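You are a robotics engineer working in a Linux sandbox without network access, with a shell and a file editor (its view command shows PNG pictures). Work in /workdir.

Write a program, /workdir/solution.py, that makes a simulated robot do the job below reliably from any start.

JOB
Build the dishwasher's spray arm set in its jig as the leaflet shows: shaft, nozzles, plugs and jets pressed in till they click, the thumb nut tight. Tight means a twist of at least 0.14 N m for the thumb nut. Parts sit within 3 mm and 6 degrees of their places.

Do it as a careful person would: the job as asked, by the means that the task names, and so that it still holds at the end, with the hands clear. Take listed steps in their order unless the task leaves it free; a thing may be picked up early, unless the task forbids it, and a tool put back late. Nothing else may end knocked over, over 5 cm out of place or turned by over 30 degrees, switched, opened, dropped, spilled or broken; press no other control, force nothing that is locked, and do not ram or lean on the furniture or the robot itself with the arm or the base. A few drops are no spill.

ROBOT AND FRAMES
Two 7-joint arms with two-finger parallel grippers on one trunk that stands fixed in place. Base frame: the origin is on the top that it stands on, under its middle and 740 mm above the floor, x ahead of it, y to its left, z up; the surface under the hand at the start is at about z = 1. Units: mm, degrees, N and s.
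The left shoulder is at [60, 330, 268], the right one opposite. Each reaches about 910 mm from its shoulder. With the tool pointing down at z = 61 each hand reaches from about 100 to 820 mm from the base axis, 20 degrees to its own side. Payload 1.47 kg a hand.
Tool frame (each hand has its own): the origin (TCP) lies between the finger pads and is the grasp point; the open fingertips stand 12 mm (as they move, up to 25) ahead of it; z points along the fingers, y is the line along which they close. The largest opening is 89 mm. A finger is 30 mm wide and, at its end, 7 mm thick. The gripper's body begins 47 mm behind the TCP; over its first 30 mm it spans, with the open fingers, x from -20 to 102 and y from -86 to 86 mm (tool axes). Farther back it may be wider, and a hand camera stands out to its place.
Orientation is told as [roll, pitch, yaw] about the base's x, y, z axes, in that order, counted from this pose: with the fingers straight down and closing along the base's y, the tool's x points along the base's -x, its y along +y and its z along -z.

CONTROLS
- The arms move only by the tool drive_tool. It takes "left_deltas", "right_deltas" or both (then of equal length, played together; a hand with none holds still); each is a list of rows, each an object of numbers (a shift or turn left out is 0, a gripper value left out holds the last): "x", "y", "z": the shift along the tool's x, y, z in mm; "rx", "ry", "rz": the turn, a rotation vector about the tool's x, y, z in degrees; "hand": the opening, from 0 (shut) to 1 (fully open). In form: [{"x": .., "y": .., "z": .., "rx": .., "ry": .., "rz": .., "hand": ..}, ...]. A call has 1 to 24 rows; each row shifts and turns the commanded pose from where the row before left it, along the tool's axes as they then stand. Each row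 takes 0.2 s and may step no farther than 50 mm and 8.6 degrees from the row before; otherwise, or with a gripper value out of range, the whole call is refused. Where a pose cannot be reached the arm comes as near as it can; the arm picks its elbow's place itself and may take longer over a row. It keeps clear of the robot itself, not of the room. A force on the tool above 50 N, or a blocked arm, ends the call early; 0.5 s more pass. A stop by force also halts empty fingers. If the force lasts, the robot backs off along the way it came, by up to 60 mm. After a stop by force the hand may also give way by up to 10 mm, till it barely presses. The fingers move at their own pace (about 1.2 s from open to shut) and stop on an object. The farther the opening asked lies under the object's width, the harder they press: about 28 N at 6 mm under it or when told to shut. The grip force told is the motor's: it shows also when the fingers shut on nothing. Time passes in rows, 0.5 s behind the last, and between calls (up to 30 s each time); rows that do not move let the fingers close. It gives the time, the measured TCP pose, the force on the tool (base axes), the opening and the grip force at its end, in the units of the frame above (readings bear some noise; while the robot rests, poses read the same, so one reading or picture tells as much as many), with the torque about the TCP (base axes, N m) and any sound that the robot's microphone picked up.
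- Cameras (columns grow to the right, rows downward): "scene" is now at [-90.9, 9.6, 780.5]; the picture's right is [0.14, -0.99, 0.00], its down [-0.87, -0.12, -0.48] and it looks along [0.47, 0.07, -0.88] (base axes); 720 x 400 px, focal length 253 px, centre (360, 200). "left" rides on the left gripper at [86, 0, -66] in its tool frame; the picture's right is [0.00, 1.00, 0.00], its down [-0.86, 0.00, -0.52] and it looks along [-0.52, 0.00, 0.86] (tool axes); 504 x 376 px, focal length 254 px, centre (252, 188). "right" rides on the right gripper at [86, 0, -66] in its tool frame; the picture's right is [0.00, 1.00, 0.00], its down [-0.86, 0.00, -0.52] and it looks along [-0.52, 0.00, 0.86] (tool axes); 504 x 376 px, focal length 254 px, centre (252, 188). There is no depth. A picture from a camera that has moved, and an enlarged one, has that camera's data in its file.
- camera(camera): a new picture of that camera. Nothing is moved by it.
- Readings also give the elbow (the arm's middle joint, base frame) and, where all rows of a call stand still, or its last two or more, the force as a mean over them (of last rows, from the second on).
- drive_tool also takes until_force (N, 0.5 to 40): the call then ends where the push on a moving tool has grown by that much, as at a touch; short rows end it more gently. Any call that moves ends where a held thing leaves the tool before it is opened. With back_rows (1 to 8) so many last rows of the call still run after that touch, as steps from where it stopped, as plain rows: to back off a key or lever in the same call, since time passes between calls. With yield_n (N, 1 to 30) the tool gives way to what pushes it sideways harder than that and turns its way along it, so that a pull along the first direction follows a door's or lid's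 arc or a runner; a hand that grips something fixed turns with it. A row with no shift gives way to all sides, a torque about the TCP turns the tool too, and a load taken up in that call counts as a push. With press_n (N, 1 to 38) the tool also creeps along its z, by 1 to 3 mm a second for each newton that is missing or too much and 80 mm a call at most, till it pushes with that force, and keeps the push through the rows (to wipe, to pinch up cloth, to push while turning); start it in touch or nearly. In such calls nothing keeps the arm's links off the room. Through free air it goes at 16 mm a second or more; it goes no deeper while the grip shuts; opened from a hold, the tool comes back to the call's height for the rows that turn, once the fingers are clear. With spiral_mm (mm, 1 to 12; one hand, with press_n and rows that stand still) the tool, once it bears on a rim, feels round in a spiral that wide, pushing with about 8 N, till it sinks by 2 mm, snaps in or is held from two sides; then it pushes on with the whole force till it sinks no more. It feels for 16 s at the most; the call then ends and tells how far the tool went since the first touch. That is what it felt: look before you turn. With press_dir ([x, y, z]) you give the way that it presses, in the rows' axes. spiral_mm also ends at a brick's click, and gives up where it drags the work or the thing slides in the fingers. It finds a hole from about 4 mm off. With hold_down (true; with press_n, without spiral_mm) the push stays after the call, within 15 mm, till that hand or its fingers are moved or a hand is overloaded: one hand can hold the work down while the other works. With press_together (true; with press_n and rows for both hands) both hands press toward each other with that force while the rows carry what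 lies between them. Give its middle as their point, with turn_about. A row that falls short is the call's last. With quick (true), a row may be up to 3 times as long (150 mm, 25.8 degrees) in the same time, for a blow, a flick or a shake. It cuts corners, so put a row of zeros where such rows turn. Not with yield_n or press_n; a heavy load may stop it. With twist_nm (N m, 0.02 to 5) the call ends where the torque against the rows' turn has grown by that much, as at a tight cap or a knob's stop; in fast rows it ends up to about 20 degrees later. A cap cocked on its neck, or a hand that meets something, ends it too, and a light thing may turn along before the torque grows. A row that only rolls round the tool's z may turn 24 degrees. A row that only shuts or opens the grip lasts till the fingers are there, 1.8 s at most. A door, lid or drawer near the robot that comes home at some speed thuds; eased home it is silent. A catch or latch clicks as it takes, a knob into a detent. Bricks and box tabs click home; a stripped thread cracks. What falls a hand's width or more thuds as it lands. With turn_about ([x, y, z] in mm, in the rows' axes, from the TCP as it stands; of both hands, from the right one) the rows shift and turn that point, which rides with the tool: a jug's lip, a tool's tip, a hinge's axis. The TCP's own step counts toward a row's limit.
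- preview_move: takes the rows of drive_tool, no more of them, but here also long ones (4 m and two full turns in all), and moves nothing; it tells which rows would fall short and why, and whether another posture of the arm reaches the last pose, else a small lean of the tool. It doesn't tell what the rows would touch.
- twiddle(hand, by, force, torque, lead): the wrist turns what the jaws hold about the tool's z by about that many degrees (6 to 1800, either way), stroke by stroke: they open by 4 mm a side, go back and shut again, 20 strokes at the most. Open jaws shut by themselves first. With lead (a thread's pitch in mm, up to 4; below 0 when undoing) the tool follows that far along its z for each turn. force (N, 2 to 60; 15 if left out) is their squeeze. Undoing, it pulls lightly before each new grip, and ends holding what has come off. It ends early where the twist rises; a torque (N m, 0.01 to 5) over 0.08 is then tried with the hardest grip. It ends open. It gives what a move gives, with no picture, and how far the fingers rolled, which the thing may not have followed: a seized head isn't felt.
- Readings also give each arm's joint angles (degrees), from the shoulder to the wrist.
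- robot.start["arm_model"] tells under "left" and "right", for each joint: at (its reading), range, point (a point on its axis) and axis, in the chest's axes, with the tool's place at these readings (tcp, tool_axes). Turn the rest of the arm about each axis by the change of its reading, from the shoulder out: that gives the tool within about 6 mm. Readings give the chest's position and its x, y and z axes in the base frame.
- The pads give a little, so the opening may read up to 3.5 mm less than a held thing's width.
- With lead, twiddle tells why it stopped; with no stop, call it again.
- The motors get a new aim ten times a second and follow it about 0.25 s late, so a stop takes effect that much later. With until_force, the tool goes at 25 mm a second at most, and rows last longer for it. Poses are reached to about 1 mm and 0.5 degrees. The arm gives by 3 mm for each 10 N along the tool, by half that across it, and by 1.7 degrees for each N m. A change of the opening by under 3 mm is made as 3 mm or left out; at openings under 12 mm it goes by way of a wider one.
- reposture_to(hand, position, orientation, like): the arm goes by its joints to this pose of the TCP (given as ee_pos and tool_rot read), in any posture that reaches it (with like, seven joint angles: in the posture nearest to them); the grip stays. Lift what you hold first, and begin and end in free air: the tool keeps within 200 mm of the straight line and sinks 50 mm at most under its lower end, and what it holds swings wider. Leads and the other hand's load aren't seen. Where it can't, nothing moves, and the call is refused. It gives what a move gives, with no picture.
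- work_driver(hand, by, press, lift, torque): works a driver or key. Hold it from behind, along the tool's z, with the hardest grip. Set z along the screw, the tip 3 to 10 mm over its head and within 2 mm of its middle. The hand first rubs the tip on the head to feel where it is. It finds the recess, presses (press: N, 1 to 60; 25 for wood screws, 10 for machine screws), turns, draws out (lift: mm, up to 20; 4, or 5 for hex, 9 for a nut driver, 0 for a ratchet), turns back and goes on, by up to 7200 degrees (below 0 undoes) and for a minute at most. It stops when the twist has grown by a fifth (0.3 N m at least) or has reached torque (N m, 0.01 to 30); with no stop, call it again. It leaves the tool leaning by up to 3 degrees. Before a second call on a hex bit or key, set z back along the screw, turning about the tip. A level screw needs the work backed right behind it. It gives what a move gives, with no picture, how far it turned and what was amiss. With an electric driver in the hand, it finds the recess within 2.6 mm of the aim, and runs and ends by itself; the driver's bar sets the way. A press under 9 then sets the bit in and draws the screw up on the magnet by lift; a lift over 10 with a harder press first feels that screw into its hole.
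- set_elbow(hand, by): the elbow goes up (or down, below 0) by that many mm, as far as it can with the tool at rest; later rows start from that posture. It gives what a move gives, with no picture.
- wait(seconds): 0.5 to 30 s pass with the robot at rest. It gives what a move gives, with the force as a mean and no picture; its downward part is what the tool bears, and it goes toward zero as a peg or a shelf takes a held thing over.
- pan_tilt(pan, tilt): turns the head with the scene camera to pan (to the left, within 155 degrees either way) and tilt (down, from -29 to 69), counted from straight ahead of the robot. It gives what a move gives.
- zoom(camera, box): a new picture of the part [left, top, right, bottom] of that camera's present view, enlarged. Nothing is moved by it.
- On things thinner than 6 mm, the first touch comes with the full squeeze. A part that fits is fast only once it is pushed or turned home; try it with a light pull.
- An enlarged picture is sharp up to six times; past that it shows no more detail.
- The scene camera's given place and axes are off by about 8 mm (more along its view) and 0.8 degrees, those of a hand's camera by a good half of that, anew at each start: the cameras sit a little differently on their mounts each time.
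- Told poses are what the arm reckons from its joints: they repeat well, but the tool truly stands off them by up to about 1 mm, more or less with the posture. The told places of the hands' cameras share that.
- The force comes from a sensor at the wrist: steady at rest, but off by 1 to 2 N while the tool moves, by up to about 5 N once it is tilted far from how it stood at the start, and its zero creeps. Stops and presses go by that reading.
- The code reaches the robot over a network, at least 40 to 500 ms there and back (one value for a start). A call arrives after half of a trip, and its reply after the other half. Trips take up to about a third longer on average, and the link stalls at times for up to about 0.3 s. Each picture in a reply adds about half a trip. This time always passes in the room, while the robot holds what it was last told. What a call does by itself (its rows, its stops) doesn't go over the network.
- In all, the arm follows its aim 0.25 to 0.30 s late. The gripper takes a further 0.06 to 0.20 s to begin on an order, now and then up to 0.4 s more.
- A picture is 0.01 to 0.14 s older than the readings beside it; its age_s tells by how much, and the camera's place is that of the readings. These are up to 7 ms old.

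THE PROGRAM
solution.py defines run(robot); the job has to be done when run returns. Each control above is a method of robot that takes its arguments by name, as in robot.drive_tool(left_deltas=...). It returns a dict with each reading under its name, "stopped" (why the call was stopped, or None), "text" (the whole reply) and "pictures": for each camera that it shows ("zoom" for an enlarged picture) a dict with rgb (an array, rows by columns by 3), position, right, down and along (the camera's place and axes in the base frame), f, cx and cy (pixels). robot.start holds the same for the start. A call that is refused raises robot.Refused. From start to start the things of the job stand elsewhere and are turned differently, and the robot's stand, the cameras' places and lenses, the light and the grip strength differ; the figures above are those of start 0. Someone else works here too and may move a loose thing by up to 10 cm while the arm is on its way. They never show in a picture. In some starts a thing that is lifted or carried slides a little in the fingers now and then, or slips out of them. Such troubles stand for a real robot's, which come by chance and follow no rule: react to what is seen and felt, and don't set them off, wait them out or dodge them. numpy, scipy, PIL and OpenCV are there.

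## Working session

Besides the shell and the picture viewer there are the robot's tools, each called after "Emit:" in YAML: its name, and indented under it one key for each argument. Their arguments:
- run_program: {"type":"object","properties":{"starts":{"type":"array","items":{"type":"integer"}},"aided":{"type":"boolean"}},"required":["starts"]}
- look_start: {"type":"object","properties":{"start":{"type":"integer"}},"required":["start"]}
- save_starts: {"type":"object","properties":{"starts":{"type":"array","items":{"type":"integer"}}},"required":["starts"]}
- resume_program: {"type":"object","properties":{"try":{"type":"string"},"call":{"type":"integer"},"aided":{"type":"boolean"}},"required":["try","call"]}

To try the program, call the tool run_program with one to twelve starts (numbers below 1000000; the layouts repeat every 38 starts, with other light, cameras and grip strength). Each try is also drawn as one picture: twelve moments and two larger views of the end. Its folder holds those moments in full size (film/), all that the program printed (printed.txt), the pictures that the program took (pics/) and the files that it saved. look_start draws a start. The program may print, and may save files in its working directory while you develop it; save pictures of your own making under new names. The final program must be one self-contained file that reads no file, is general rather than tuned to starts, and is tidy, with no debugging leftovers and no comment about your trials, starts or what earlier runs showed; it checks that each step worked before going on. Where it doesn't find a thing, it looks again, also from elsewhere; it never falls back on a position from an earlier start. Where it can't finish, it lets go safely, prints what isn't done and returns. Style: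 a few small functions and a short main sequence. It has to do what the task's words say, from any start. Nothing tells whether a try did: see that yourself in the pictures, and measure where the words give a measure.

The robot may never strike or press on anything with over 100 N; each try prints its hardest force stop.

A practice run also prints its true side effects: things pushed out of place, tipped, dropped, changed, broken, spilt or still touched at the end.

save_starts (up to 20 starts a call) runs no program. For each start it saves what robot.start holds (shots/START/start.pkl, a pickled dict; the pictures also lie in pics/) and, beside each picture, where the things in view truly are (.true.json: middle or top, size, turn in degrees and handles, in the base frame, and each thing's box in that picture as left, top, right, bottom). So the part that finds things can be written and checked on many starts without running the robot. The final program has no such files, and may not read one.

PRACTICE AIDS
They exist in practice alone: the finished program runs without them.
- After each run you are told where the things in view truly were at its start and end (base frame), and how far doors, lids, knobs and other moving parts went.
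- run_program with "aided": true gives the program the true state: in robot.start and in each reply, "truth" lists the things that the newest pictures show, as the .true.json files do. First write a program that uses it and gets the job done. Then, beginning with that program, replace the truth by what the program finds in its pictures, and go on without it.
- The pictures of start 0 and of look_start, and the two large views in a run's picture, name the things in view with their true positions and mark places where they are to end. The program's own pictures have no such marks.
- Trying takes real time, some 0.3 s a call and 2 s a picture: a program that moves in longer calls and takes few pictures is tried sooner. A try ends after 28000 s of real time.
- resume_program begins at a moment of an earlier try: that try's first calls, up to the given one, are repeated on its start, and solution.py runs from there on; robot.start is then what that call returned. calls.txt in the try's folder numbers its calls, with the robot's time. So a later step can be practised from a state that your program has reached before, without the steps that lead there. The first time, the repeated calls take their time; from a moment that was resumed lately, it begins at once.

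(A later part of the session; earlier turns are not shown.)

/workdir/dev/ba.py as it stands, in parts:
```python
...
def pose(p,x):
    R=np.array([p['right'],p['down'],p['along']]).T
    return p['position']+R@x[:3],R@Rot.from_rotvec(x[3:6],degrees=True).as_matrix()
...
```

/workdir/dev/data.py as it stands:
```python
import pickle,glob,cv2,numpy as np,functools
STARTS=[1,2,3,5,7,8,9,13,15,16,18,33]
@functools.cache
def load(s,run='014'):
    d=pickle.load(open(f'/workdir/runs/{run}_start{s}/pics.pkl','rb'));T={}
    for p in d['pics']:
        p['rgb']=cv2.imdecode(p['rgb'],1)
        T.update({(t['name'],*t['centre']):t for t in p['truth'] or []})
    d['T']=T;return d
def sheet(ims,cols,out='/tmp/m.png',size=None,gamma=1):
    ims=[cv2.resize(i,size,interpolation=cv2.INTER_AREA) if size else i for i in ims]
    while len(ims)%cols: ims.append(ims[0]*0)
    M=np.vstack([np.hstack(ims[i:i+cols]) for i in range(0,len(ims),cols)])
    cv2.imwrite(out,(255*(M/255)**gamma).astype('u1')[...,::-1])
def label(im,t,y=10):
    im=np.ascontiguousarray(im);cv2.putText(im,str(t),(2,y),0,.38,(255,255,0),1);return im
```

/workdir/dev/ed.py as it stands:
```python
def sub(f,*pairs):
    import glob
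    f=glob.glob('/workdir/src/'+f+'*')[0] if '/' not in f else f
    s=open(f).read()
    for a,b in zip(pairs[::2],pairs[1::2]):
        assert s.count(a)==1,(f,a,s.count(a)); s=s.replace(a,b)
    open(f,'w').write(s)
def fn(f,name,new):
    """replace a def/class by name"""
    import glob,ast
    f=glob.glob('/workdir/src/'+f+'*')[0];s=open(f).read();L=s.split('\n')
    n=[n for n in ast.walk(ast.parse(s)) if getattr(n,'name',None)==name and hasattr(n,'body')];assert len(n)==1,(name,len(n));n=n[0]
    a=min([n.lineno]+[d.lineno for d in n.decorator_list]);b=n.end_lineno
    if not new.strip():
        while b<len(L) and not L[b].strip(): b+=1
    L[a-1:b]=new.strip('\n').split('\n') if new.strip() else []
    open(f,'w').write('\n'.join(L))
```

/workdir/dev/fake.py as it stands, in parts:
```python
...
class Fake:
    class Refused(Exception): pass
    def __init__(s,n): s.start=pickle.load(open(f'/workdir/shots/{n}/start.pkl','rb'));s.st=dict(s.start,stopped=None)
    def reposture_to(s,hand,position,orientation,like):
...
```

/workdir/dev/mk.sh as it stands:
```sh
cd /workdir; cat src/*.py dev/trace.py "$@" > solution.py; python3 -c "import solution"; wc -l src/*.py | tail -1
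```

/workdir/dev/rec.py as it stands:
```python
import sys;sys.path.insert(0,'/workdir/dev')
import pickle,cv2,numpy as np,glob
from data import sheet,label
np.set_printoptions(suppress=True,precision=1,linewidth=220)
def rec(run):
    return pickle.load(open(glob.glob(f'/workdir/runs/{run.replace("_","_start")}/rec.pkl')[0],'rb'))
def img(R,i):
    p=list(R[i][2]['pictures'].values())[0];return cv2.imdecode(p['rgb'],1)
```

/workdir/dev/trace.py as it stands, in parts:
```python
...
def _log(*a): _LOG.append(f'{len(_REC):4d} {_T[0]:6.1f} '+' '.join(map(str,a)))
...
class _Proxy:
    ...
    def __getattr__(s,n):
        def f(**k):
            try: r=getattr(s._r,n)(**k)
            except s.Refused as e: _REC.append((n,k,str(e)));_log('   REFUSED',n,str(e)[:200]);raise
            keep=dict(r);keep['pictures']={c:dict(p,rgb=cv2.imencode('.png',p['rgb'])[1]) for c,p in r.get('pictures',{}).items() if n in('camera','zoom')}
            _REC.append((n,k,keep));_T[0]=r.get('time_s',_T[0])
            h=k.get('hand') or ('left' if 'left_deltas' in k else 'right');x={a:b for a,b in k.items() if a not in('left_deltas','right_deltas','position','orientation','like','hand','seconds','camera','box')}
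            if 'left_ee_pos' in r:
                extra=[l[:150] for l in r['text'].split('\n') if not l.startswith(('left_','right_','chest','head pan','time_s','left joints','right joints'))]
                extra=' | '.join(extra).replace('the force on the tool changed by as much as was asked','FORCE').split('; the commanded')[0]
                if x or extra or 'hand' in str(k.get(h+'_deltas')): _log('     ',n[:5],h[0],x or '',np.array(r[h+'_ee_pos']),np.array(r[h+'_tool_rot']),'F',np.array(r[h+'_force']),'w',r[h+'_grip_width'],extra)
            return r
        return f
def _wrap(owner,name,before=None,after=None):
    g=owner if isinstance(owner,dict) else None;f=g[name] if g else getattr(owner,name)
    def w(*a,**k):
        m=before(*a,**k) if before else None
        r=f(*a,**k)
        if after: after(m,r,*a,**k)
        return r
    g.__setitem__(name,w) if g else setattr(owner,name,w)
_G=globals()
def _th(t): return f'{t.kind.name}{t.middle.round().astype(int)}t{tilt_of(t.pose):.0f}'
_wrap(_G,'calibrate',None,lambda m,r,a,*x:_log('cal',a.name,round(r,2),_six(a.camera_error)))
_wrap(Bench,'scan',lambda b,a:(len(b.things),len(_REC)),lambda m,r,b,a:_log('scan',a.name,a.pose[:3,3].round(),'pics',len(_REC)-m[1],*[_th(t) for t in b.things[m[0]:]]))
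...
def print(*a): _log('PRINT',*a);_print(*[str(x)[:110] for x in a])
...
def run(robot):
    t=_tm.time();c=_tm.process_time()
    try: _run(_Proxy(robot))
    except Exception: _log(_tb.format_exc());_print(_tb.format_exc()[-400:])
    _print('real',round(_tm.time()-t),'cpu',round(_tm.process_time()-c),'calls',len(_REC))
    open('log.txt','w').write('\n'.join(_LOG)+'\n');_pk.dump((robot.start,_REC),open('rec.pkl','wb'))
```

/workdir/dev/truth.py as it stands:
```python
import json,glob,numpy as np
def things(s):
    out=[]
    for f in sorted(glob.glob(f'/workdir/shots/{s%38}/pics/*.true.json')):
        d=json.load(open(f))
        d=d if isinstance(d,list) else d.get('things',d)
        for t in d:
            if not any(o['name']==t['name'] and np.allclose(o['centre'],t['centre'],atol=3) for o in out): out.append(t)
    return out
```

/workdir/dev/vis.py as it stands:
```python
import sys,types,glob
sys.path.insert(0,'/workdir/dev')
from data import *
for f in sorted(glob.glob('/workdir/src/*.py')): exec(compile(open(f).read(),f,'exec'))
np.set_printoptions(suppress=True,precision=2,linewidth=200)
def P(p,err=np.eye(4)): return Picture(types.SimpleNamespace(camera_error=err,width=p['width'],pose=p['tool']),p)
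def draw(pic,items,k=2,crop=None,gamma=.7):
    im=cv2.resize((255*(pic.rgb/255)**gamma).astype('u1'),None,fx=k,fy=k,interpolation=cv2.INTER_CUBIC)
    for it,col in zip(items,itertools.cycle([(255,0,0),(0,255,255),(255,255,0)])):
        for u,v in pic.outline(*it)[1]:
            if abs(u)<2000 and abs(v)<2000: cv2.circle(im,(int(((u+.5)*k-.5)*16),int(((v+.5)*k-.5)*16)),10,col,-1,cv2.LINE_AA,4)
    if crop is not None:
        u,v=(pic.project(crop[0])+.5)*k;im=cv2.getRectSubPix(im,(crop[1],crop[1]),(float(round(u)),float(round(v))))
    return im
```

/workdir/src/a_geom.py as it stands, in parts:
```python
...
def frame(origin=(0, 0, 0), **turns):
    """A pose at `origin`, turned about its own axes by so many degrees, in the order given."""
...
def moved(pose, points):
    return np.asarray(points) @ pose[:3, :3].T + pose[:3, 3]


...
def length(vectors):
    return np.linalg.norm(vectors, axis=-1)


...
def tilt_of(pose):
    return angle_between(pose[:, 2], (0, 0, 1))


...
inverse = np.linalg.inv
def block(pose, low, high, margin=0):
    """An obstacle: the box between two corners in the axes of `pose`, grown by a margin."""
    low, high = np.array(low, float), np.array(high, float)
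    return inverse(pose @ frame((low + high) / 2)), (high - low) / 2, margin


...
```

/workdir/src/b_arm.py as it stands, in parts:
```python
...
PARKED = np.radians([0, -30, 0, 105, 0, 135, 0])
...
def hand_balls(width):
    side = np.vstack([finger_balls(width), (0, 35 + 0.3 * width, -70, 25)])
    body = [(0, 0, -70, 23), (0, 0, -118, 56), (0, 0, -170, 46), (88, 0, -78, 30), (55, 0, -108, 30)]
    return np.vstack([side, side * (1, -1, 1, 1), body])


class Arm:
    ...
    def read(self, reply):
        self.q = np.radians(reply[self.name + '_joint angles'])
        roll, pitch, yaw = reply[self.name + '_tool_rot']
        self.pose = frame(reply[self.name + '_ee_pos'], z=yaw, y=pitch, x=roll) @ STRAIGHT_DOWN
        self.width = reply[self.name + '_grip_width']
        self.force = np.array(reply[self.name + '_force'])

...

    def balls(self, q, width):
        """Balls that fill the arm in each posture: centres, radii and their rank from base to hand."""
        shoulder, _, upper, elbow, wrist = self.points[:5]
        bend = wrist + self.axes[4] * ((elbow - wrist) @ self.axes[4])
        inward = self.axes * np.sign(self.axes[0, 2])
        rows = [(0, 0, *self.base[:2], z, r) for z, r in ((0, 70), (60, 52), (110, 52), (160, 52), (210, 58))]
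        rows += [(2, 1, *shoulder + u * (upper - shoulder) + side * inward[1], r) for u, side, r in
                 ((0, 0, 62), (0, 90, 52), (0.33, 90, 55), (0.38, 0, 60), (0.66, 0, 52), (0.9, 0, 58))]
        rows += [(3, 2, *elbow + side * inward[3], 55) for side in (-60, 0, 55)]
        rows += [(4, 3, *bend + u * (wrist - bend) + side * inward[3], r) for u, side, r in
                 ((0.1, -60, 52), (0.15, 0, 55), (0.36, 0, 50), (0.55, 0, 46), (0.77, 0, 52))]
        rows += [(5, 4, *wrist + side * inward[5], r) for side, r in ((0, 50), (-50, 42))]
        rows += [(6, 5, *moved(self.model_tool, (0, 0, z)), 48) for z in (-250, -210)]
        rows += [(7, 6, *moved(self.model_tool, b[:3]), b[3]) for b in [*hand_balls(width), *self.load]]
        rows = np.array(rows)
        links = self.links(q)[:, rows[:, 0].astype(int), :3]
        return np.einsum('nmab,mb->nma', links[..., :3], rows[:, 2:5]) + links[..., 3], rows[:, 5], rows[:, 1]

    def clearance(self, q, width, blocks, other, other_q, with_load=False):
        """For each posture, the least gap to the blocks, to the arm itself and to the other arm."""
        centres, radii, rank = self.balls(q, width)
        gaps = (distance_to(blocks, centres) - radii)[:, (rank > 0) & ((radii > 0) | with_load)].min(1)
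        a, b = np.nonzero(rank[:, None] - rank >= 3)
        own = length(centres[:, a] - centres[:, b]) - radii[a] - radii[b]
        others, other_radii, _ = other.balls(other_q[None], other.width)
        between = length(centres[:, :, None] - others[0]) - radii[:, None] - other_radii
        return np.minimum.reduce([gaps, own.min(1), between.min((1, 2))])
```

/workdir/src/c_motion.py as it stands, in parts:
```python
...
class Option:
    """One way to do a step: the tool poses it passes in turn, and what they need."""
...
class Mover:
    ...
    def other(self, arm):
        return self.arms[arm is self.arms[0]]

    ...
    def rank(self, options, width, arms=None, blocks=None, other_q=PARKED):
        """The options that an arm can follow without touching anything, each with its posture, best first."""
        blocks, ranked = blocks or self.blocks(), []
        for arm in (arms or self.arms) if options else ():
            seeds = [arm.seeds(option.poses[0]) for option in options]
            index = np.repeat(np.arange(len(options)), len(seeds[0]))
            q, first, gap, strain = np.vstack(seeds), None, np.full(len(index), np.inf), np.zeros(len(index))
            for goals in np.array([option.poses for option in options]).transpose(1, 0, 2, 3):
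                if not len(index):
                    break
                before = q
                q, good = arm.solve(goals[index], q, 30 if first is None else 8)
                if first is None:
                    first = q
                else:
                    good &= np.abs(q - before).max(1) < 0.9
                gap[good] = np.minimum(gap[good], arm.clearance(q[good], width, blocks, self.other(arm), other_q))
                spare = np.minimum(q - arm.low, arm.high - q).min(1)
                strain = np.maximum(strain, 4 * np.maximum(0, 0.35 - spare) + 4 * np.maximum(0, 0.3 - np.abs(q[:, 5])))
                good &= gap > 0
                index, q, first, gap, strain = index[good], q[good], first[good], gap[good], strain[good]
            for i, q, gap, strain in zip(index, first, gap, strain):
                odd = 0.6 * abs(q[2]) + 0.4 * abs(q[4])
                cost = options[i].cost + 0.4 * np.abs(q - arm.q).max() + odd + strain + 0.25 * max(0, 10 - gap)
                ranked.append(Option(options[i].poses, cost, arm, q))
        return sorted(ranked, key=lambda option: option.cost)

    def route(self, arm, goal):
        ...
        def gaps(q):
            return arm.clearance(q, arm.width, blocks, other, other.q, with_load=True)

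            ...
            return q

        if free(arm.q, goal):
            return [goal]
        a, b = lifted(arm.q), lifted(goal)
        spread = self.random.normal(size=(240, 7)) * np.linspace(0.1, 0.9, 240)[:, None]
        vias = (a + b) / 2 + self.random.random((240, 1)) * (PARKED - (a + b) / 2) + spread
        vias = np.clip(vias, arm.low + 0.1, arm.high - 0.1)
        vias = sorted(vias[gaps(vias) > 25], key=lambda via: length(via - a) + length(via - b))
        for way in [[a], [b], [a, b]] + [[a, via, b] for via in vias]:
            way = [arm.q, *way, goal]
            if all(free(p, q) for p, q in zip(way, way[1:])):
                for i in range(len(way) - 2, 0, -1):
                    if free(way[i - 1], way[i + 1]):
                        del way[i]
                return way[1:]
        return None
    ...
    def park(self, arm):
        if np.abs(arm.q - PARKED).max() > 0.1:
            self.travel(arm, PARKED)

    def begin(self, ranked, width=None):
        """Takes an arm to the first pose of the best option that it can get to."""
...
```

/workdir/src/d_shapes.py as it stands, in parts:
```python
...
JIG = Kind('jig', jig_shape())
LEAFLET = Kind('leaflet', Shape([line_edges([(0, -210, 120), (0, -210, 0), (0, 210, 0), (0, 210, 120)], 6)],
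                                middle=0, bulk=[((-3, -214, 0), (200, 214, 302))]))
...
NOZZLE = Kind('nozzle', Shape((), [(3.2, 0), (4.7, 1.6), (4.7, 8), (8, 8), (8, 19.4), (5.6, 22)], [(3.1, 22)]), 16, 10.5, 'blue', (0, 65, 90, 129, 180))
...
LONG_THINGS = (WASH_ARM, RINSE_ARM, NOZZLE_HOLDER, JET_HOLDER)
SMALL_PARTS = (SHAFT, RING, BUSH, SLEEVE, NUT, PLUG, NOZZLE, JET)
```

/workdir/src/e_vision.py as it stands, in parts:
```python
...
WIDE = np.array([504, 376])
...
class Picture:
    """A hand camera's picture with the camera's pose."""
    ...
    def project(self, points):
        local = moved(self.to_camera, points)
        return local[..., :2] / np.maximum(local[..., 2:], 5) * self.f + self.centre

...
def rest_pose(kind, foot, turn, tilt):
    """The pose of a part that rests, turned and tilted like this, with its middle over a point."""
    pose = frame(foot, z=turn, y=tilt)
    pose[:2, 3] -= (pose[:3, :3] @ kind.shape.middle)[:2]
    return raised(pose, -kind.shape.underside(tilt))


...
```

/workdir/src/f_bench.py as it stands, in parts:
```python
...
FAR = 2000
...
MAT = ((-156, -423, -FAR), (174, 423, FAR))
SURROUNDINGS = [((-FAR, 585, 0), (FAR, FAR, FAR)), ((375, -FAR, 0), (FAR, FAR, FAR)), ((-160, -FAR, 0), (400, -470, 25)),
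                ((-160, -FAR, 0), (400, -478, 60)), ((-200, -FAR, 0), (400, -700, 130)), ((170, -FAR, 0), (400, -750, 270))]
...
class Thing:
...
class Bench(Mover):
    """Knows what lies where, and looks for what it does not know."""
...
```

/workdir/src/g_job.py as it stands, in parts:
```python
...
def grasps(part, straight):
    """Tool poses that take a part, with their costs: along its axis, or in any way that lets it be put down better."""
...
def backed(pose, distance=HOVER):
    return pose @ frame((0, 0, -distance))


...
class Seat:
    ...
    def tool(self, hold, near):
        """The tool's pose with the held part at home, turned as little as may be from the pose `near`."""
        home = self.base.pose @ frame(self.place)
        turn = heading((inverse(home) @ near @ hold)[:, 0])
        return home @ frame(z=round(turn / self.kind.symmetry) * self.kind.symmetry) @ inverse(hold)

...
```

```bash
cd /workdir && cat > /tmp/exp1.py <<'E'

def _run(robot):
    b=Bench(robot);L,R=b.arms;b.unknown=[block(np.eye(4),(150,-FAR,0),(FAR,FAR,140))]
    b.park(R);b.park(L)
    out=[]
    def rows(a,ps):
        r=[]
        for p in ps:
            d=inverse(a)@p;r.append(dict(zip(('x','y','z','rx','ry','rz'),map(float,(*d[:3,3],*Rotation.from_matrix(d[:3,:3]).as_rotvec(degrees=True))))));a=p
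        return r
    for arm,tgt,bear in ((L,L.base,-30),(R,L.base,-50),(R,np.zeros(3),0)):
      for w in (30,88):
        u=np.array([np.cos(np.radians(bear)),np.sin(np.radians(bear)),0])
        b.begin(b.rank([Option([frame(tgt+300*u+(0,0,220),z=bear+180,y=180)])],w,[arm]),w)
        for z in (37,100):
          for yaw in range(-180,180,45):
            for lean in (0,):
                ps=[frame(tgt+r*u+(0,0,z),z=bear+180)@frame(y=lean)@frame(z=yaw*.995,y=180) for r in [300,*range(240,50,-10)]]
                r=robot.preview_move(**{arm.name+'_deltas':rows(arm.pose,ps)})
                out.append((arm.name,tgt,bear,w,z,yaw,lean,r['text']))
        b.park(arm)
    _pk.dump(out,open('prev.pkl','wb'))
E
sh dev/mk.sh /tmp/exp1.py
```

```text
 1250 total
```

Emit:
run_program:
  starts: [0]
  aided: true

```text
start 0: the program ran to its end; ended at 87 s after 116 calls; force stops 0; side effects: none; picture: runs/021_start0/film.png
truly, at the start (base frame, mm): seal ring middle [529.0, -311.0, 6.0], turned 58.0 degrees; bearing bush middle [518.0, 10.0, 7.0], turned 95.0 degrees; bearing bush middle [251.0, -132.0, 7.0], turned 85.0 degrees; spacer sleeve middle [159.0, -113.0, 12.0], turned -77.0 degrees; wash arm middle [274.0, 103.0, 12.0], turned -88.0 degrees; rinse arm middle [461.0, 132.0, 10.0], turned -94.0 degrees; arm shaft middle [494.0, -186.0, 64.0], turned 48.0 degrees; flush plug middle [498.0, 498.0, 13.0], turned -82.0 degrees; flush plug middle [541.0, 553.0, 13.0], turned 170.0 degrees; wash nozzle middle [303.0, 355.0, 13.0], turned -81.0 degrees; wash nozzle middle [518.0, 351.0, 13.0], turned 98.0 degrees; wash nozzle middle [305.0, 521.0, 13.0], turned -53.0 degrees; wash nozzle middle [603.0, 411.0, 11.0], turned 142.0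 degrees; rinse jet middle [440.0, -124.0, 13.0], turned 57.0 degrees; rinse jet middle [399.0, -172.0, 13.0], turned -16.0 degrees; rinse jet middle [548.0, -122.0, 11.0], turned 82.0 degrees
truly, at the end (base frame, mm): seal ring middle [529.0, -311.0, 6.0], turned 58.0 degrees; bearing bush middle [518.0, 10.0, 7.0], turned 95.0 degrees; bearing bush middle [251.0, -132.0, 7.0], turned 85.0 degrees; spacer sleeve middle [159.0, -113.0, 12.0], turned -77.0 degrees; wash arm middle [274.0, 103.0, 12.0], turned -88.0 degrees; rinse arm middle [461.0, 132.0, 10.0], turned -94.0 degrees; arm shaft middle [494.0, -186.0, 64.0], turned 48.0 degrees; flush plug middle [498.0, 498.0, 13.0], turned -82.0 degrees; flush plug middle [541.0, 553.0, 13.0], turned 170.0 degrees; wash nozzle middle [303.0, 355.0, 13.0], turned -81.0 degrees; wash nozzle middle [518.0, 351.0, 13.0], turned 98.0 degrees; wash nozzle middle [305.0, 521.0, 13.0], turned -53.0 degrees; wash nozzle middle [603.0, 411.0, 11.0], turned 142.0 degrees; rinse jet middle [440.0, -124.0, 13.0], turned 57.0 degrees; rinse jet middle [548.0, -122.0, 11.0], turned 82.0 degrees; thumb nut middle [117.0, -4.0, 9.0], turned -114.0 degrees
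real 149 cpu 1 calls 116
```

```bash
cd /workdir && python3 - <<'E'
import pickle,re
o=pickle.load(open('runs/021_start0/prev.pkl','rb'))
print(o[0][-1][:600]);print(o[40][-1][:300])
import itertools
for k,g in itertools.groupby(o,lambda x:(x[0],tuple(x[1].round()),x[3],x[4])):
    s=[]
    for x in g:
        m=re.search(r'row (\d+): ([^;]*); short by ([\d.]+) mm and ([\d.]+)',x[-1])
        s.append(f'{x[5]}:'+(f"{[300,*range(240,50,-10)][int(m[1])-1]+float(m[3]):.0f}{'' if 'body' in m[2] else m[2][-14:]}" if m else '-'))
    print(k[0],[float(v) for v in k[1][:2]],k[2:],*s)
E
```

```text
left hand would fall short: row 9, 10, 11, 12, 13, 14, 15, 16, 17, 18, 19, 20 (row 9: the arm would meet the robot's body; short by 10.0 mm and 0.0 degrees; no clear posture reaches the last pose from here)
right hand would fall short: row 1, 2, 3, 4, 5, 6, 7, 8, 9, 10, 11, 12, 13, 14, 15, 16, 17, 18, 19, 20 (row 1: the arm would meet the robot's body; short by 55.0 mm and 82.0 degrees; no clear posture reaches the last pose from here)
left [60.0, 330.0] (30, 37) -180:180 -135:171 the shoulder) -90:172 the shoulder) -45:172 the shoulder) 0:172 the shoulder) 45:172 the shoulder) 90:172 the shoulder) 135:190
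left [60.0, 330.0] (30, 100) -180:178 -135:140 the shoulder) -90:140 the shoulder) -45:140 the shoulder) 0:140 the shoulder) 45:140 the shoulder) 90:140 the shoulder) 135:151 the shoulder)
left [60.0, 330.0] (88, 37) -180:180 the shoulder) -135:180 the shoulder) -90:180 the shoulder) -45:180 the shoulder) 0:180 the shoulder) 45:180 the shoulder) 90:180 the shoulder) 135:190
left [60.0, 330.0] (88, 100) -180:179 -135:141 the shoulder) -90:156 -45:141 the shoulder) 0:141 the shoulder) 45:141 the shoulder) 90:156 135:152 the shoulder)
right [60.0, 330.0] (30, 37) -180:383 -135:349 -90:240 -45:139 the other arm 0:138 the other arm 45:136 the other arm 90:145 135:136 the other arm
right [60.0, 330.0] (30, 100) -180:355 -135:333 -90:249 -45:137 the other arm 0:138 the other arm 45:137 the other arm 90:148 the other arm 135:156 the other arm
right [60.0, 330.0] (88, 37) -180:382 -135:348 -90:239 -45:139 the other arm 0:138 the other arm 45:137 the other arm 90:158 135:138 the other arm
right [60.0, 330.0] (88, 100) -180:354 -135:332 -90:246 -45:139 the other arm 0:138 the other arm 45:137 the other arm 90:151 the other arm 135:156 the other arm
right [0.0, 0.0] (30, 37) -180:311 -135:83 -90:100 -45:80 0:71 45:80 90:100 135:83
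right [0.0, 0.0] (30, 100) -180:308 -135:- -90:75 -45:- 0:- 45:- 90:75 135:-
right [0.0, 0.0] (88, 37) -180:310 -135:95 -90:114 -45:94 0:70 45:94 90:114 135:95
right [0.0, 0.0] (88, 100) -180:308 -135:70 -90:89 -45:69 0:- 45:69 90:89 135:70
```

```bash
cd /workdir && python3 - <<'E'
import sys;sys.path.insert(0,'dev')
from truth import *
print(things(0)[0]); print(sorted({t['name'] for s in range(38) for t in things(s)}))
P=('seal ring','bearing bush','spacer sleeve','wash arm','rinse arm','arm shaft','flush plug','wash nozzle','rinse jet','thumb nut')
for s in range(38):
    T=[t for t in things(s) if t['name'] in P];o=[]
    for t in T:
        c=np.array(t['centre']);d=min(np.hypot(c[0]-60,abs(c[1])-330),np.hypot(c[0],c[1])+30)
        if d<140:o.append(f"{t['name'].split()[-1]}({c[0]:.0f},{c[1]:.0f},{c[2]:.0f})d{d:.0f}")
    print(s,len(T),*o)
E
cat > /tmp/exp1.py <<'E'

def _run(robot):
    b=Bench(robot);L,R=b.arms;b.unknown=[block(np.eye(4),(150,-FAR,0),(FAR,FAR,140))]
    b.park(R);b.park(L)
    out=[]
    def rows(a,ps):
        r=[]
        for p in ps:
            d=inverse(a)@p;r.append(dict(zip(('x','y','z','rx','ry','rz'),map(float,(*d[:3,3],*Rotation.from_matrix(d[:3,:3]).as_rotvec(degrees=True))))));a=p
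        return r
    for arm,tgt,bear in ((L,L.base,-30),(R,L.base,-50)):
      for w in (22,40):
        u=np.array([np.cos(np.radians(bear)),np.sin(np.radians(bear)),0])
        b.begin(b.rank([Option([frame(tgt+300*u+(0,0,220),z=bear+180,y=180)])],w,[arm]),w)
        for yaw in (0,):
            for lean in (0,-12,-24,-38,-52,-65):
                ps=[frame(tgt+r*u+(0,0,15),z=bear+180)@frame(y=lean)@frame(z=yaw,y=180)@frame((0,0,-20)) for r in [300,200,160,*range(140,50,-5)]]
                r=robot.preview_move(**{arm.name+'_deltas':rows(arm.pose,ps)})
                _log(arm.name,w,lean,r['text'].split('(',1)[-1])
        b.park(arm)
E
sh dev/mk.sh /tmp/exp1.py
```

```text
{'name': 'seal ring', 'centre': [529.0, -311.0, 6.0], 'size': [29.0, 28.0, 8.0], 'yaw': 58.0, 'tilt': 0, 'foot_top_z': [2.0, 10.0]}
['arm shaft', 'bearing bush', 'cross divider', 'flush plug', 'jet holder', 'leaflet', 'nozzle holder', 'rinse arm', 'rinse jet', 'seal ring', 'spacer sleeve', 'spray arm jig', 'thumb nut', 'wash arm', 'wash nozzle']
0 16
1 16
2 16
3 16
4 14
5 14
6 16
7 16
8 16 nozzle(196,331,11)d136 nozzle(128,244,11)d110
9 16 nozzle(94,217,11)d118 nozzle(132,249,13)d108
10 11
11 15
12 16
13 16 nozzle(148,333,11)d88
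14 16
15 16
16 14 nut(176,-384,9)d128
17 16
18 16 bush(148,-236,5)d129 plug(172,393,11)d129
19 16 sleeve(153,230,12)d137
20 16
21 16 nozzle(165,314,11)d106
22 11 nut(89,-226,9)d108
23 16
24 14
25 16
26 16
27 16 plug(126,243,11)d109
28 11
29 16 bush(192,-291,7)d138 nozzle(115,236,11)d109
30 16 jet(34,-216,11)d117
31 14
32 16 nozzle(150,409,11)d120
33 16 bush(81,70,5)d137
34 12 shaft(185,-288,62)d132
35 16 bush(157,303,5)d101 nozzle(143,425,11)d126
36 16
37 12
 1250 total
```

Emit:
run_program:
  starts: [0]
  aided: true

```text
start 0: the program ran to its end; ended at 46 s after 38 calls; force stops 0; side effects: none; picture: runs/022_start0/film.png
truly, at the start (base frame, mm): seal ring middle [529.0, -311.0, 6.0], turned 58.0 degrees; bearing bush middle [518.0, 10.0, 7.0], turned 95.0 degrees; bearing bush middle [251.0, -132.0, 7.0], turned 85.0 degrees; spacer sleeve middle [159.0, -113.0, 12.0], turned -77.0 degrees; wash arm middle [274.0, 103.0, 12.0], turned -88.0 degrees; rinse arm middle [461.0, 132.0, 10.0], turned -94.0 degrees; arm shaft middle [494.0, -186.0, 64.0], turned 48.0 degrees; flush plug middle [498.0, 498.0, 13.0], turned -82.0 degrees; flush plug middle [541.0, 553.0, 13.0], turned 170.0 degrees; wash nozzle middle [303.0, 355.0, 13.0], turned -81.0 degrees; wash nozzle middle [518.0, 351.0, 13.0], turned 98.0 degrees; wash nozzle middle [305.0, 521.0, 13.0], turned -53.0 degrees; wash nozzle middle [603.0, 411.0, 11.0], turned 142.0 degrees; rinse jet middle [440.0, -124.0, 13.0], turned 57.0 degrees; rinse jet middle [399.0, -172.0, 13.0], turned -16.0 degrees; rinse jet middle [548.0, -122.0, 11.0], turned 82.0 degrees
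truly, at the end (base frame, mm): seal ring middle [529.0, -311.0, 6.0], turned 58.0 degrees; bearing bush middle [518.0, 10.0, 7.0], turned 95.0 degrees; bearing bush middle [251.0, -132.0, 7.0], turned 85.0 degrees; spacer sleeve middle [159.0, -113.0, 12.0], turned -77.0 degrees; wash arm middle [274.0, 103.0, 12.0], turned -88.0 degrees; rinse arm middle [461.0, 132.0, 10.0], turned -94.0 degrees; arm shaft middle [494.0, -186.0, 64.0], turned 48.0 degrees; flush plug middle [498.0, 498.0, 13.0], turned -82.0 degrees; flush plug middle [541.0, 553.0, 13.0], turned 170.0 degrees; wash nozzle middle [303.0, 355.0, 13.0], turned -81.0 degrees; wash nozzle middle [518.0, 351.0, 13.0], turned 98.0 degrees; wash nozzle middle [305.0, 521.0, 13.0], turned -53.0 degrees; wash nozzle middle [603.0, 411.0, 11.0], turned 142.0 degrees; rinse jet middle [440.0, -124.0, 13.0], turned 57.0 degrees; rinse jet middle [548.0, -122.0, 11.0], turned 82.0 degrees; thumb nut middle [117.0, -4.0, 9.0], turned -114.0 degrees
real 51 cpu 0 calls 38
```

```bash
cd /workdir && cut -c13-150 runs/022_start0/log.txt
```

```text
      drive l  [212.  329.9 459.5] [  0.  -30.  179.9] F [0.1 0.1 0.3] w 22.1 
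left 22 0 row 3: joint 4 at its end (1 is at the shoulder); short by 20.0 mm and 0.0 degrees; no clear posture reaches the last pose from 
left 22 -12 row 10: joint 4 at its end (1 is at the shoulder); short by 5.0 mm and 0.0 degrees; no clear posture reaches the last pose fro
left 22 -24 row 15: the arm would meet the robot's body; short by 5.0 mm and 0.0 degrees; no clear posture reaches the last pose from here
left 22 -38 row 16: the arm would meet the robot's body; short by 6.0 mm and 0.0 degrees; no clear posture reaches the last pose from here
left 22 -52 row 16: the arm would meet the robot's body; short by 3.0 mm and 0.0 degrees; no clear posture reaches the last pose from here
left 22 -65 row 17: the arm would meet the robot's body; short by 4.0 mm and 0.0 degrees; no clear posture reaches the last pose from here
      drive l  [212.  330.  459.9] [  -0.1  -29.8 -179.8] F [0.  0.2 0.1] w 40.0 
left 40 0 row 3: joint 4 at its end (1 is at the shoulder); short by 20.0 mm and 0.0 degrees; no clear posture reaches the last pose from 
left 40 -12 row 10: joint 4 at its end (1 is at the shoulder); short by 5.0 mm and 0.0 degrees; no clear posture reaches the last pose fro
left 40 -24 row 15: the arm would meet the robot's body; short by 3.0 mm and 0.0 degrees; no clear posture reaches the last pose from here
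left 40 -38 row 16: the arm would meet the robot's body; short by 3.0 mm and 0.0 degrees; no clear posture reaches the last pose from here
left 40 -52 row 17: the arm would meet the robot's body; short by 6.0 mm and 0.0 degrees; no clear posture reaches the last pose from here
left 40 -65 row 18: the arm would meet the robot's body; short by 6.0 mm and 0.0 degrees; no clear posture reaches the last pose from here
      drive r  [ 212.4 -330.3  459.8] [  0.1 -29.8 180. ] F [-0.2  0.1  0. ] w 22.1 
right 22 0 row 6: the arm would meet the other arm; short by 7.0 mm and 0.0 degrees; no clear posture reaches the last pose from here)
right 22 -12 row 13: the arm would meet the robot's body; short by 4.0 mm and 0.0 degrees; no clear posture reaches the last pose from her
right 22 -24 row 15: the arm would meet the robot's body; short by 3.0 mm and 0.0 degrees; no clear posture reaches the last pose from her
right 22 -38 row 16: the arm would meet the robot's body; short by 4.0 mm and 0.0 degrees; no clear posture reaches the last pose from her
right 22 -52 row 17: the arm would meet the robot's body; short by 7.0 mm and 0.0 degrees; no clear posture reaches the last pose from her
right 22 -65 row 17: the arm would meet the robot's body; short by 5.0 mm and 0.0 degrees; no clear posture reaches the last pose from her
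      drive r  [ 212.3 -329.6  459.7] [   0.1  -30.  -179.9] F [-0.1  0.1  0.1] w 40.0 
right 40 0 row 6: the arm would meet the other arm; short by 7.0 mm and 0.0 degrees; no clear posture reaches the last pose from here)
right 40 -12 row 13: the arm would meet the robot's body; short by 4.0 mm and 0.0 degrees; no clear posture reaches the last pose from her
right 40 -24 row 16: the arm would meet the robot's body; short by 6.0 mm and 0.0 degrees; no clear posture reaches the last pose from her
right 40 -38 row 17: the arm would meet the robot's body; short by 7.0 mm and 0.0 degrees; no clear posture reaches the last pose from her
right 40 -52 row 17: the arm would meet the robot's body; short by 5.0 mm and 0.0 degrees; no clear posture reaches the last pose from her
right 40 -65 row 18: the arm would meet the robot's body; short by 6.0 mm and 0.0 degrees; no clear posture reaches the last pose from her
```

```bash
cd /workdir && cut -c13-150 runs/020_start0/log.txt | grep -v REFUSED | head -60; python3 - <<'E'
exec(open('dev/rec.py').read())
st,R=rec('017_1');d=[]
for n,k,r in R:
    if n=='reposture_to' and isinstance(r,dict):
        h=k['hand'];d.append((r[h+'_grip_force']>5,np.abs(np.array(r[h+'_joint angles'])-k['like']).max()))
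d=np.array(d);print(d[d[:,0]>0,1],d[d[:,0]==0,1])
E
```

```text
      drive l  [231.9 407.9  96.9] [  0.6  -0.3 -90.9] F [-0.1  0.4 -0.2] w 30.0 
      drive l  [230.5 410.7  37.2] [  0.6  -0.3 -90.9] F [-0.5  0.4 -0.1] w 15.7 
[ 43.7 -40.8 -42.9 148.  151.2 -66.5 -70.3]
TO u0.3 [ 37. -41. -30. 144. 106. -21. -52.] [490. 426. 345.] tilt 62 True
TO u0.35 [ 35. -41. -28. 143.  98. -13. -49.] [512. 400. 383.] tilt 69 True
TO u0.4 [ 34. -40. -26. 143.  91.  -6. -46.] [526. 367. 417.] tilt 74 False
TO u0.45 [ 33. -40. -24. 142.  83.   2. -43.] [530. 329. 445.] tilt 77 False
TO u0.5 [ 32. -40. -21. 142.  76.   9. -40.] [527. 289. 464.] tilt 77 False
TO u0.55 [ 31. -40. -19. 141.  68.  17. -37.] [517. 250. 474.] tilt 76 False
TO u0.6 [ 29. -40. -17. 140.  60.  24. -34.] [500. 214. 475.] tilt 73 False
TO grid [ 44. -41. -43. 148. 150. -40. -70.] [344. 371. 190.] tilt 27 True
TO grid [ 44. -41. -43. 148. 150. -15. -70.] [440. 333. 233.] tilt 52 True
TO grid [ 44. -41. -43. 148. 150.  10. -70.] [510. 304. 315.] tilt 77 True
TO grid [ 44. -41. -43. 148. 120. -40. -70.] [393. 467. 219.] tilt 36 True
TO grid [ 44. -41. -43. 148. 120. -15. -70.] [471. 394. 251.] tilt 55 True
TO grid [ 44. -41. -43. 148. 120.  10. -70.] [517. 318. 320.] tilt 76 True
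TO grid [ 44. -41. -43. 148.  90. -40. -70.] [450. 529. 293.] tilt 54 True
TO grid [ 44. -41. -43. 148.  90. -15. -70.] [507. 433. 298.] tilt 61 True
TO grid [ 44. -41. -43. 148.  90.  10. -70.] [526. 328. 331.] tilt 72 False
TO grid [ 44. -41. -43. 148.  90.  35. -70.] [502. 232. 384.] tilt 86 True
NOT BACK
TO grid [ 44. -41. -43. 148.  60. -15. -70.] [538. 439. 362.] tilt 68 False
TO grid [ 44. -41. -43. 148.  60.  10. -70.] [533. 329. 346.] tilt 67 True
NOT BACK
TO grid [ 44. -41. -43. 148.  60.  35. -70.] [484. 229. 348.] tilt 71 True
NOT BACK
TO step0.1 [ 41. -41. -39. 147. 136. -51. -64.] [330. 443. 214.] tilt 24 False
[ 43.  -40.5 -42.5 148.   60.6  35.5 -70.8]
TO step0.2 [ 39. -41. -34. 145. 121. -36. -58.] [422. 451. 269.] tilt 45 False
[ 43.  -40.5 -42.5 148.   60.6  35.5 -70.8]
TO step0.3 [ 37. -41. -30. 144. 106. -21. -52.] [490. 426. 345.] tilt 62 False
[ 43.  -40.5 -42.5 148.   60.6  35.5 -70.8]
TO step0.4 [ 34. -40. -26. 143.  91.  -6. -46.] [526. 367. 417.] tilt 74 True
[ 31.6 -39.8 -23.9 143.3  89.4  -4.4 -44.3]
TO step0.5 [ 32. -40. -21. 142.  76.   9. -40.] [527. 289. 464.] tilt 77 True
[ 31.9 -40.4 -21.2 141.5  76.5   8.8 -40.8]
TO step0.6 [ 29. -40. -17. 140.  60.  24. -34.] [500. 214. 475.] tilt 73 True
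[ 28.7 -40.3 -16.5 140.3  61.   24.6 -34.3]
TO step0.7 [ 27. -40. -13. 139.  45.  40. -28.] [456. 161. 449.] tilt 60 True
[ 26.9 -40.3 -12.8 138.9  45.4  39.8 -28.2]
TO step0.8 [ 25. -40.  -9. 138.  30.  55. -22.] [407. 146. 402.] tilt 43 True
[ 24.6 -40.3  -8.3 137.7  30.2  54.6 -22.1]
TO step0.9 [ 22. -40.  -4. 136.  15.  70. -16.] [360. 174. 354.] tilt 22 True
[ 21.9 -40.1  -4.  136.3  15.5  69.9 -16.3]
TO step1.0 [ 20. -40.   0. 135.   0.  85. -10.] [319. 236. 327.] tilt 0 True
[ 19.4 -40.1   0.3 135.1   0.3  85.  -10.5]
[0.5 0.7 0.8 1.6 1.  1.3 0.3 5.4 0.5 0.2 1.3 2.1 0.4 0.9 1.7 2.5 0.4 0.4 3.  1.6 4.3 0.2] [0.5 2.1 1.3 0.5 0.9 0.4 1.2 6.5 9.7 1.1 0.7 2.  0.8 0.6 0.5 0.2 0.9 3.9 0.2 8.2 2.2 0.4 1.8 0.3 0.2 6.6 0.9 0.2 0.4 0.3 1.9 2.4 1.2 1.2 0.3 3.4 0.4 2.  0.3 1.1 0.3 0.9]
```

```bash
cd /workdir && python3 - <<'E'
exec(open('dev/ed.py').read())
sub('b_',"""        rows = [(0, 0, *self.base[:2], z, r) for z, r in ((0, 70), (60, 52), (110, 52), (160, 52), (210, 58))]""",
"""        rows = [(0, 0, *self.base[:2], z, 76) for z in range(15, 230, 35)]""",
"""        own = length(centres[:, a] - centres[:, b]) - radii[a] - radii[b]
        others, other_radii, _ = other.balls(other_q[None], other.width)
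        between = length(centres[:, :, None] - others[0]) - radii[:, None] - other_radii
""","""        own = length(centres[:, a] - centres[:, b]) - radii[a] - radii[b] - 8 * (rank[b] > 0)
        others, other_radii, other_rank = other.balls(other_q[None], other.width)
        between = length(centres[:, :, None] - others[0]) - radii[:, None] - other_radii - 27 * (other_rank > 0)
""")
sub('c_',"""                if first is None:
                    first = q
""","""                if first is None:
                    first, good = q, good & arm.may_take(q)
""","vias[gaps(vias) > 25]","vias[(gaps(vias) > 25) & arm.may_take(vias)]")
sub('b_',"""    def balls(self, q, width):""",'''    def may_take(self, q):
        """Which postures are open to the arm now: with a load, the wrist stays bent the same way."""
        return (q[:, 5] * self.q[5] > 0) | (self.held is None)

    def balls(self, q, width):''')
E
cat > dev/off.py <<'E'
import sys;sys.path.insert(0,'/workdir/dev')
exec(open('/workdir/dev/vis.py').read())
from rec import rec,img
import pickle,time
class Fake:
    class Refused(Exception): pass
    def __init__(s,start): s.start=start;s.st=dict(start,stopped=None)
    def reposture_to(s,hand,position,orientation,like):
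        s.st.update({hand+'_ee_pos':position,hand+'_tool_rot':orientation,hand+'_joint angles':like});return s.st
def plain(n,jig):
    b=Bench(Fake(pickle.load(open(f'/workdir/shots/{n}/start.pkl','rb'))))
    b.jig=Thing(JIG,frame((*jig,0)),mounted=True);o=b.jig.pose
    b.things+=[b.jig,Thing(LEAFLET,o@frame((225,0,0),y=25))];b.mat,b.room=block(o,*MAT),[block(o,*c) for c in SURROUNDINGS]
    b.spots=np.mgrid[10:o[0,3]+350:20,o[1,3]-455:o[1,3]+570:20,12:13].reshape(3,-1).T;b.doubt=np.zeros(len(b.spots))
    for a in b.arms: a.q=PARKED.copy();a.pose=a.tool(a.q[None])[0]
    return b
KINDS={k.name:k for k in (*SMALL_PARTS,*LONG_THINGS,JIG,LEAFLET)}
def at(run,call):
    """bench as it was just before this call"""
    st,R=rec(run);S=pickle.load(open(f'/workdir/runs/{run.replace("_","_start")}/states.pkl','rb'))
    s=[s for s in S if s['n']<=call][-1];b=Bench(Fake(st));b.__dict__.update(s['bench'])
    b.things=[Thing(KINDS[k],p,mounted=m) for k,p,m in s['things']];b.jig=b.things[0] if b.things else None
    for a,d in zip(b.arms,s['arms']):
        a.__dict__.update(d);a.held=a.held and Thing(KINDS[a.held],a.pose@a.hold)
    return b,R
def pic(run,i):
    b,R=at(run,i);n,k,r=R[i];p=list(r['pictures'].values())[0]
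    return Picture(b.arms[k['camera']=='right'],dict(p,rgb=cv2.imdecode(p['rgb'],1)))
import functools;rec=functools.cache(rec)
E
python3 - <<'E'
exec(open('/workdir/dev/ed.py').read())
sub('/workdir/dev/trace.py',"            try: r=getattr(s._r,n)(**k)","            _snap()\n            try: r=getattr(s._r,n)(**k)",
"def _wrap(owner","""_B=[];_ST=[]
def _snap():
    for b in _B: _ST.append(dict(n=len(_REC),bench={k:(np.float16(v) if k=='doubt' and v is not None else list(v) if isinstance(v,list) else v) for k,v in vars(b).items() if k in('room','unknown','mat','spots','doubt')},things=[(t.kind.name,t.pose,t.mounted) for t in b.things],arms=[dict(q=a.q,pose=a.pose,width=a.width,camera_error=a.camera_error,hold=a.hold,load=a.load,held=a.held and a.held.kind.name) for a in b.arms]))
def _wrap(owner""","_G=globals()\n","_G=globals()\n_wrap(Bench,'__init__',None,lambda m,r,b,*x:_B.append(b))\n","    open('log.txt'","    _pk.dump(_ST,open('states.pkl','wb'));open('log.txt'")
exec(open('/workdir/dev/off.py').read())
b=plain(13,(320,30))
for foot in ((511,346,0),(440,346,2)):
  o=[]
  for turn in range(0,360,60):
    t=Thing(NOZZLE,rest_pose(NOZZLE,foot,turn,90))
    g=grasps(t,False);r=b.rank([Option([backed(p),backed(p,25),p],c) for p,c in g],23);o.append((len(g),len(r)))
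  print(o)
for p,c in g[::3]:
    B=hand_balls(23);print(180-tilt_of(p),p[:3,3],(moved(p,B[:,:3])[:,2]-B[:,3]).min())
E
```

```text
[(16, 0), (16, 63), (16, 62), (16, 68), (16, 182), (16, 14)]
[(16, 30), (16, 68), (16, 70), (16, 66), (16, 87), (16, 171)]
25.0 [446.5 334.7  30.8] 2.5498924707724413
30.0 [447.2 333.4  30.8] 2.492319716800271
40.0 [448.7 331.   30.2] 2.423335062521179
45.0 [449.3 329.9  29.7] 2.4124481770873913
54.999999999999986 [450.4 327.9  28.2] -29.188583454386116
59.999999999999986 [450.9 327.1  27.2] 2.4748398442634993
```

```bash
cd /workdir && python3 - <<'E'
exec(open('dev/rec.py').read())
ims=[]
for run,idx in (('017_0',[64,65,66,36,37]),('017_13',[41,42,43,44,119,120,121,122,123,236,33,34,35]),('017_1',list(range(14,20)))):
    st,R=rec(run)
    for i in idx:
        if R[i][0] in('zoom','camera'): ims.append(label(cv2.resize(img(R,i),(252,188),interpolation=cv2.INTER_AREA),f'{run} {i}'))
sheet(ims,6,gamma=.7)
E
```

```text
(no output)
```

View /tmp/m.png

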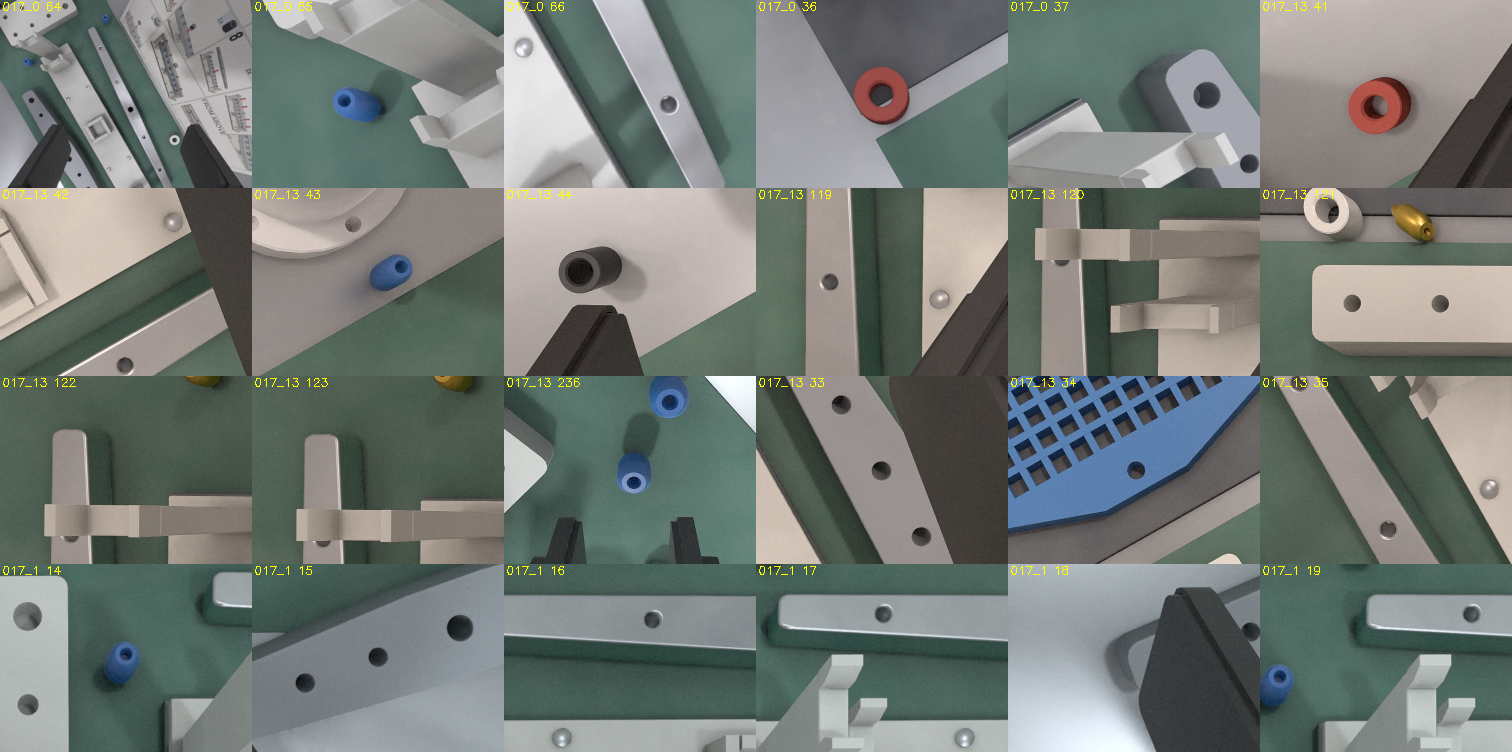

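```bash
cd /workdir && python3 - <<'E'
exec(open('dev/off.py').read())
ims=[]
for s in STARTS:
    d=load(s)
    for name in ('thumb nut','arm shaft'):
        T=[t for k,t in d['T'].items() if k[0]==name]
        best=None
        for p in d['pics']:
            if p['f']<400 or not T: continue
            P_=P(p);c=np.array(T[0]['centre']);c[2]=min(c[2],25);u=P_.project(c);e=length(u-WIDE/2)
            if e<150 and (best is None or e<best[0]): best=(e,p)
        if best: ims.append(label(cv2.resize(best[1]['rgb'],(189,141),interpolation=cv2.INTER_AREA),s))
print(len(ims),len(d['pics']),sum(p['f']>400 for p in d['pics']),d.keys())
sheet(ims,8,gamma=.8)
E
```

```text
22 61 36 dict_keys(['pics', 'jig', 'T'])
```

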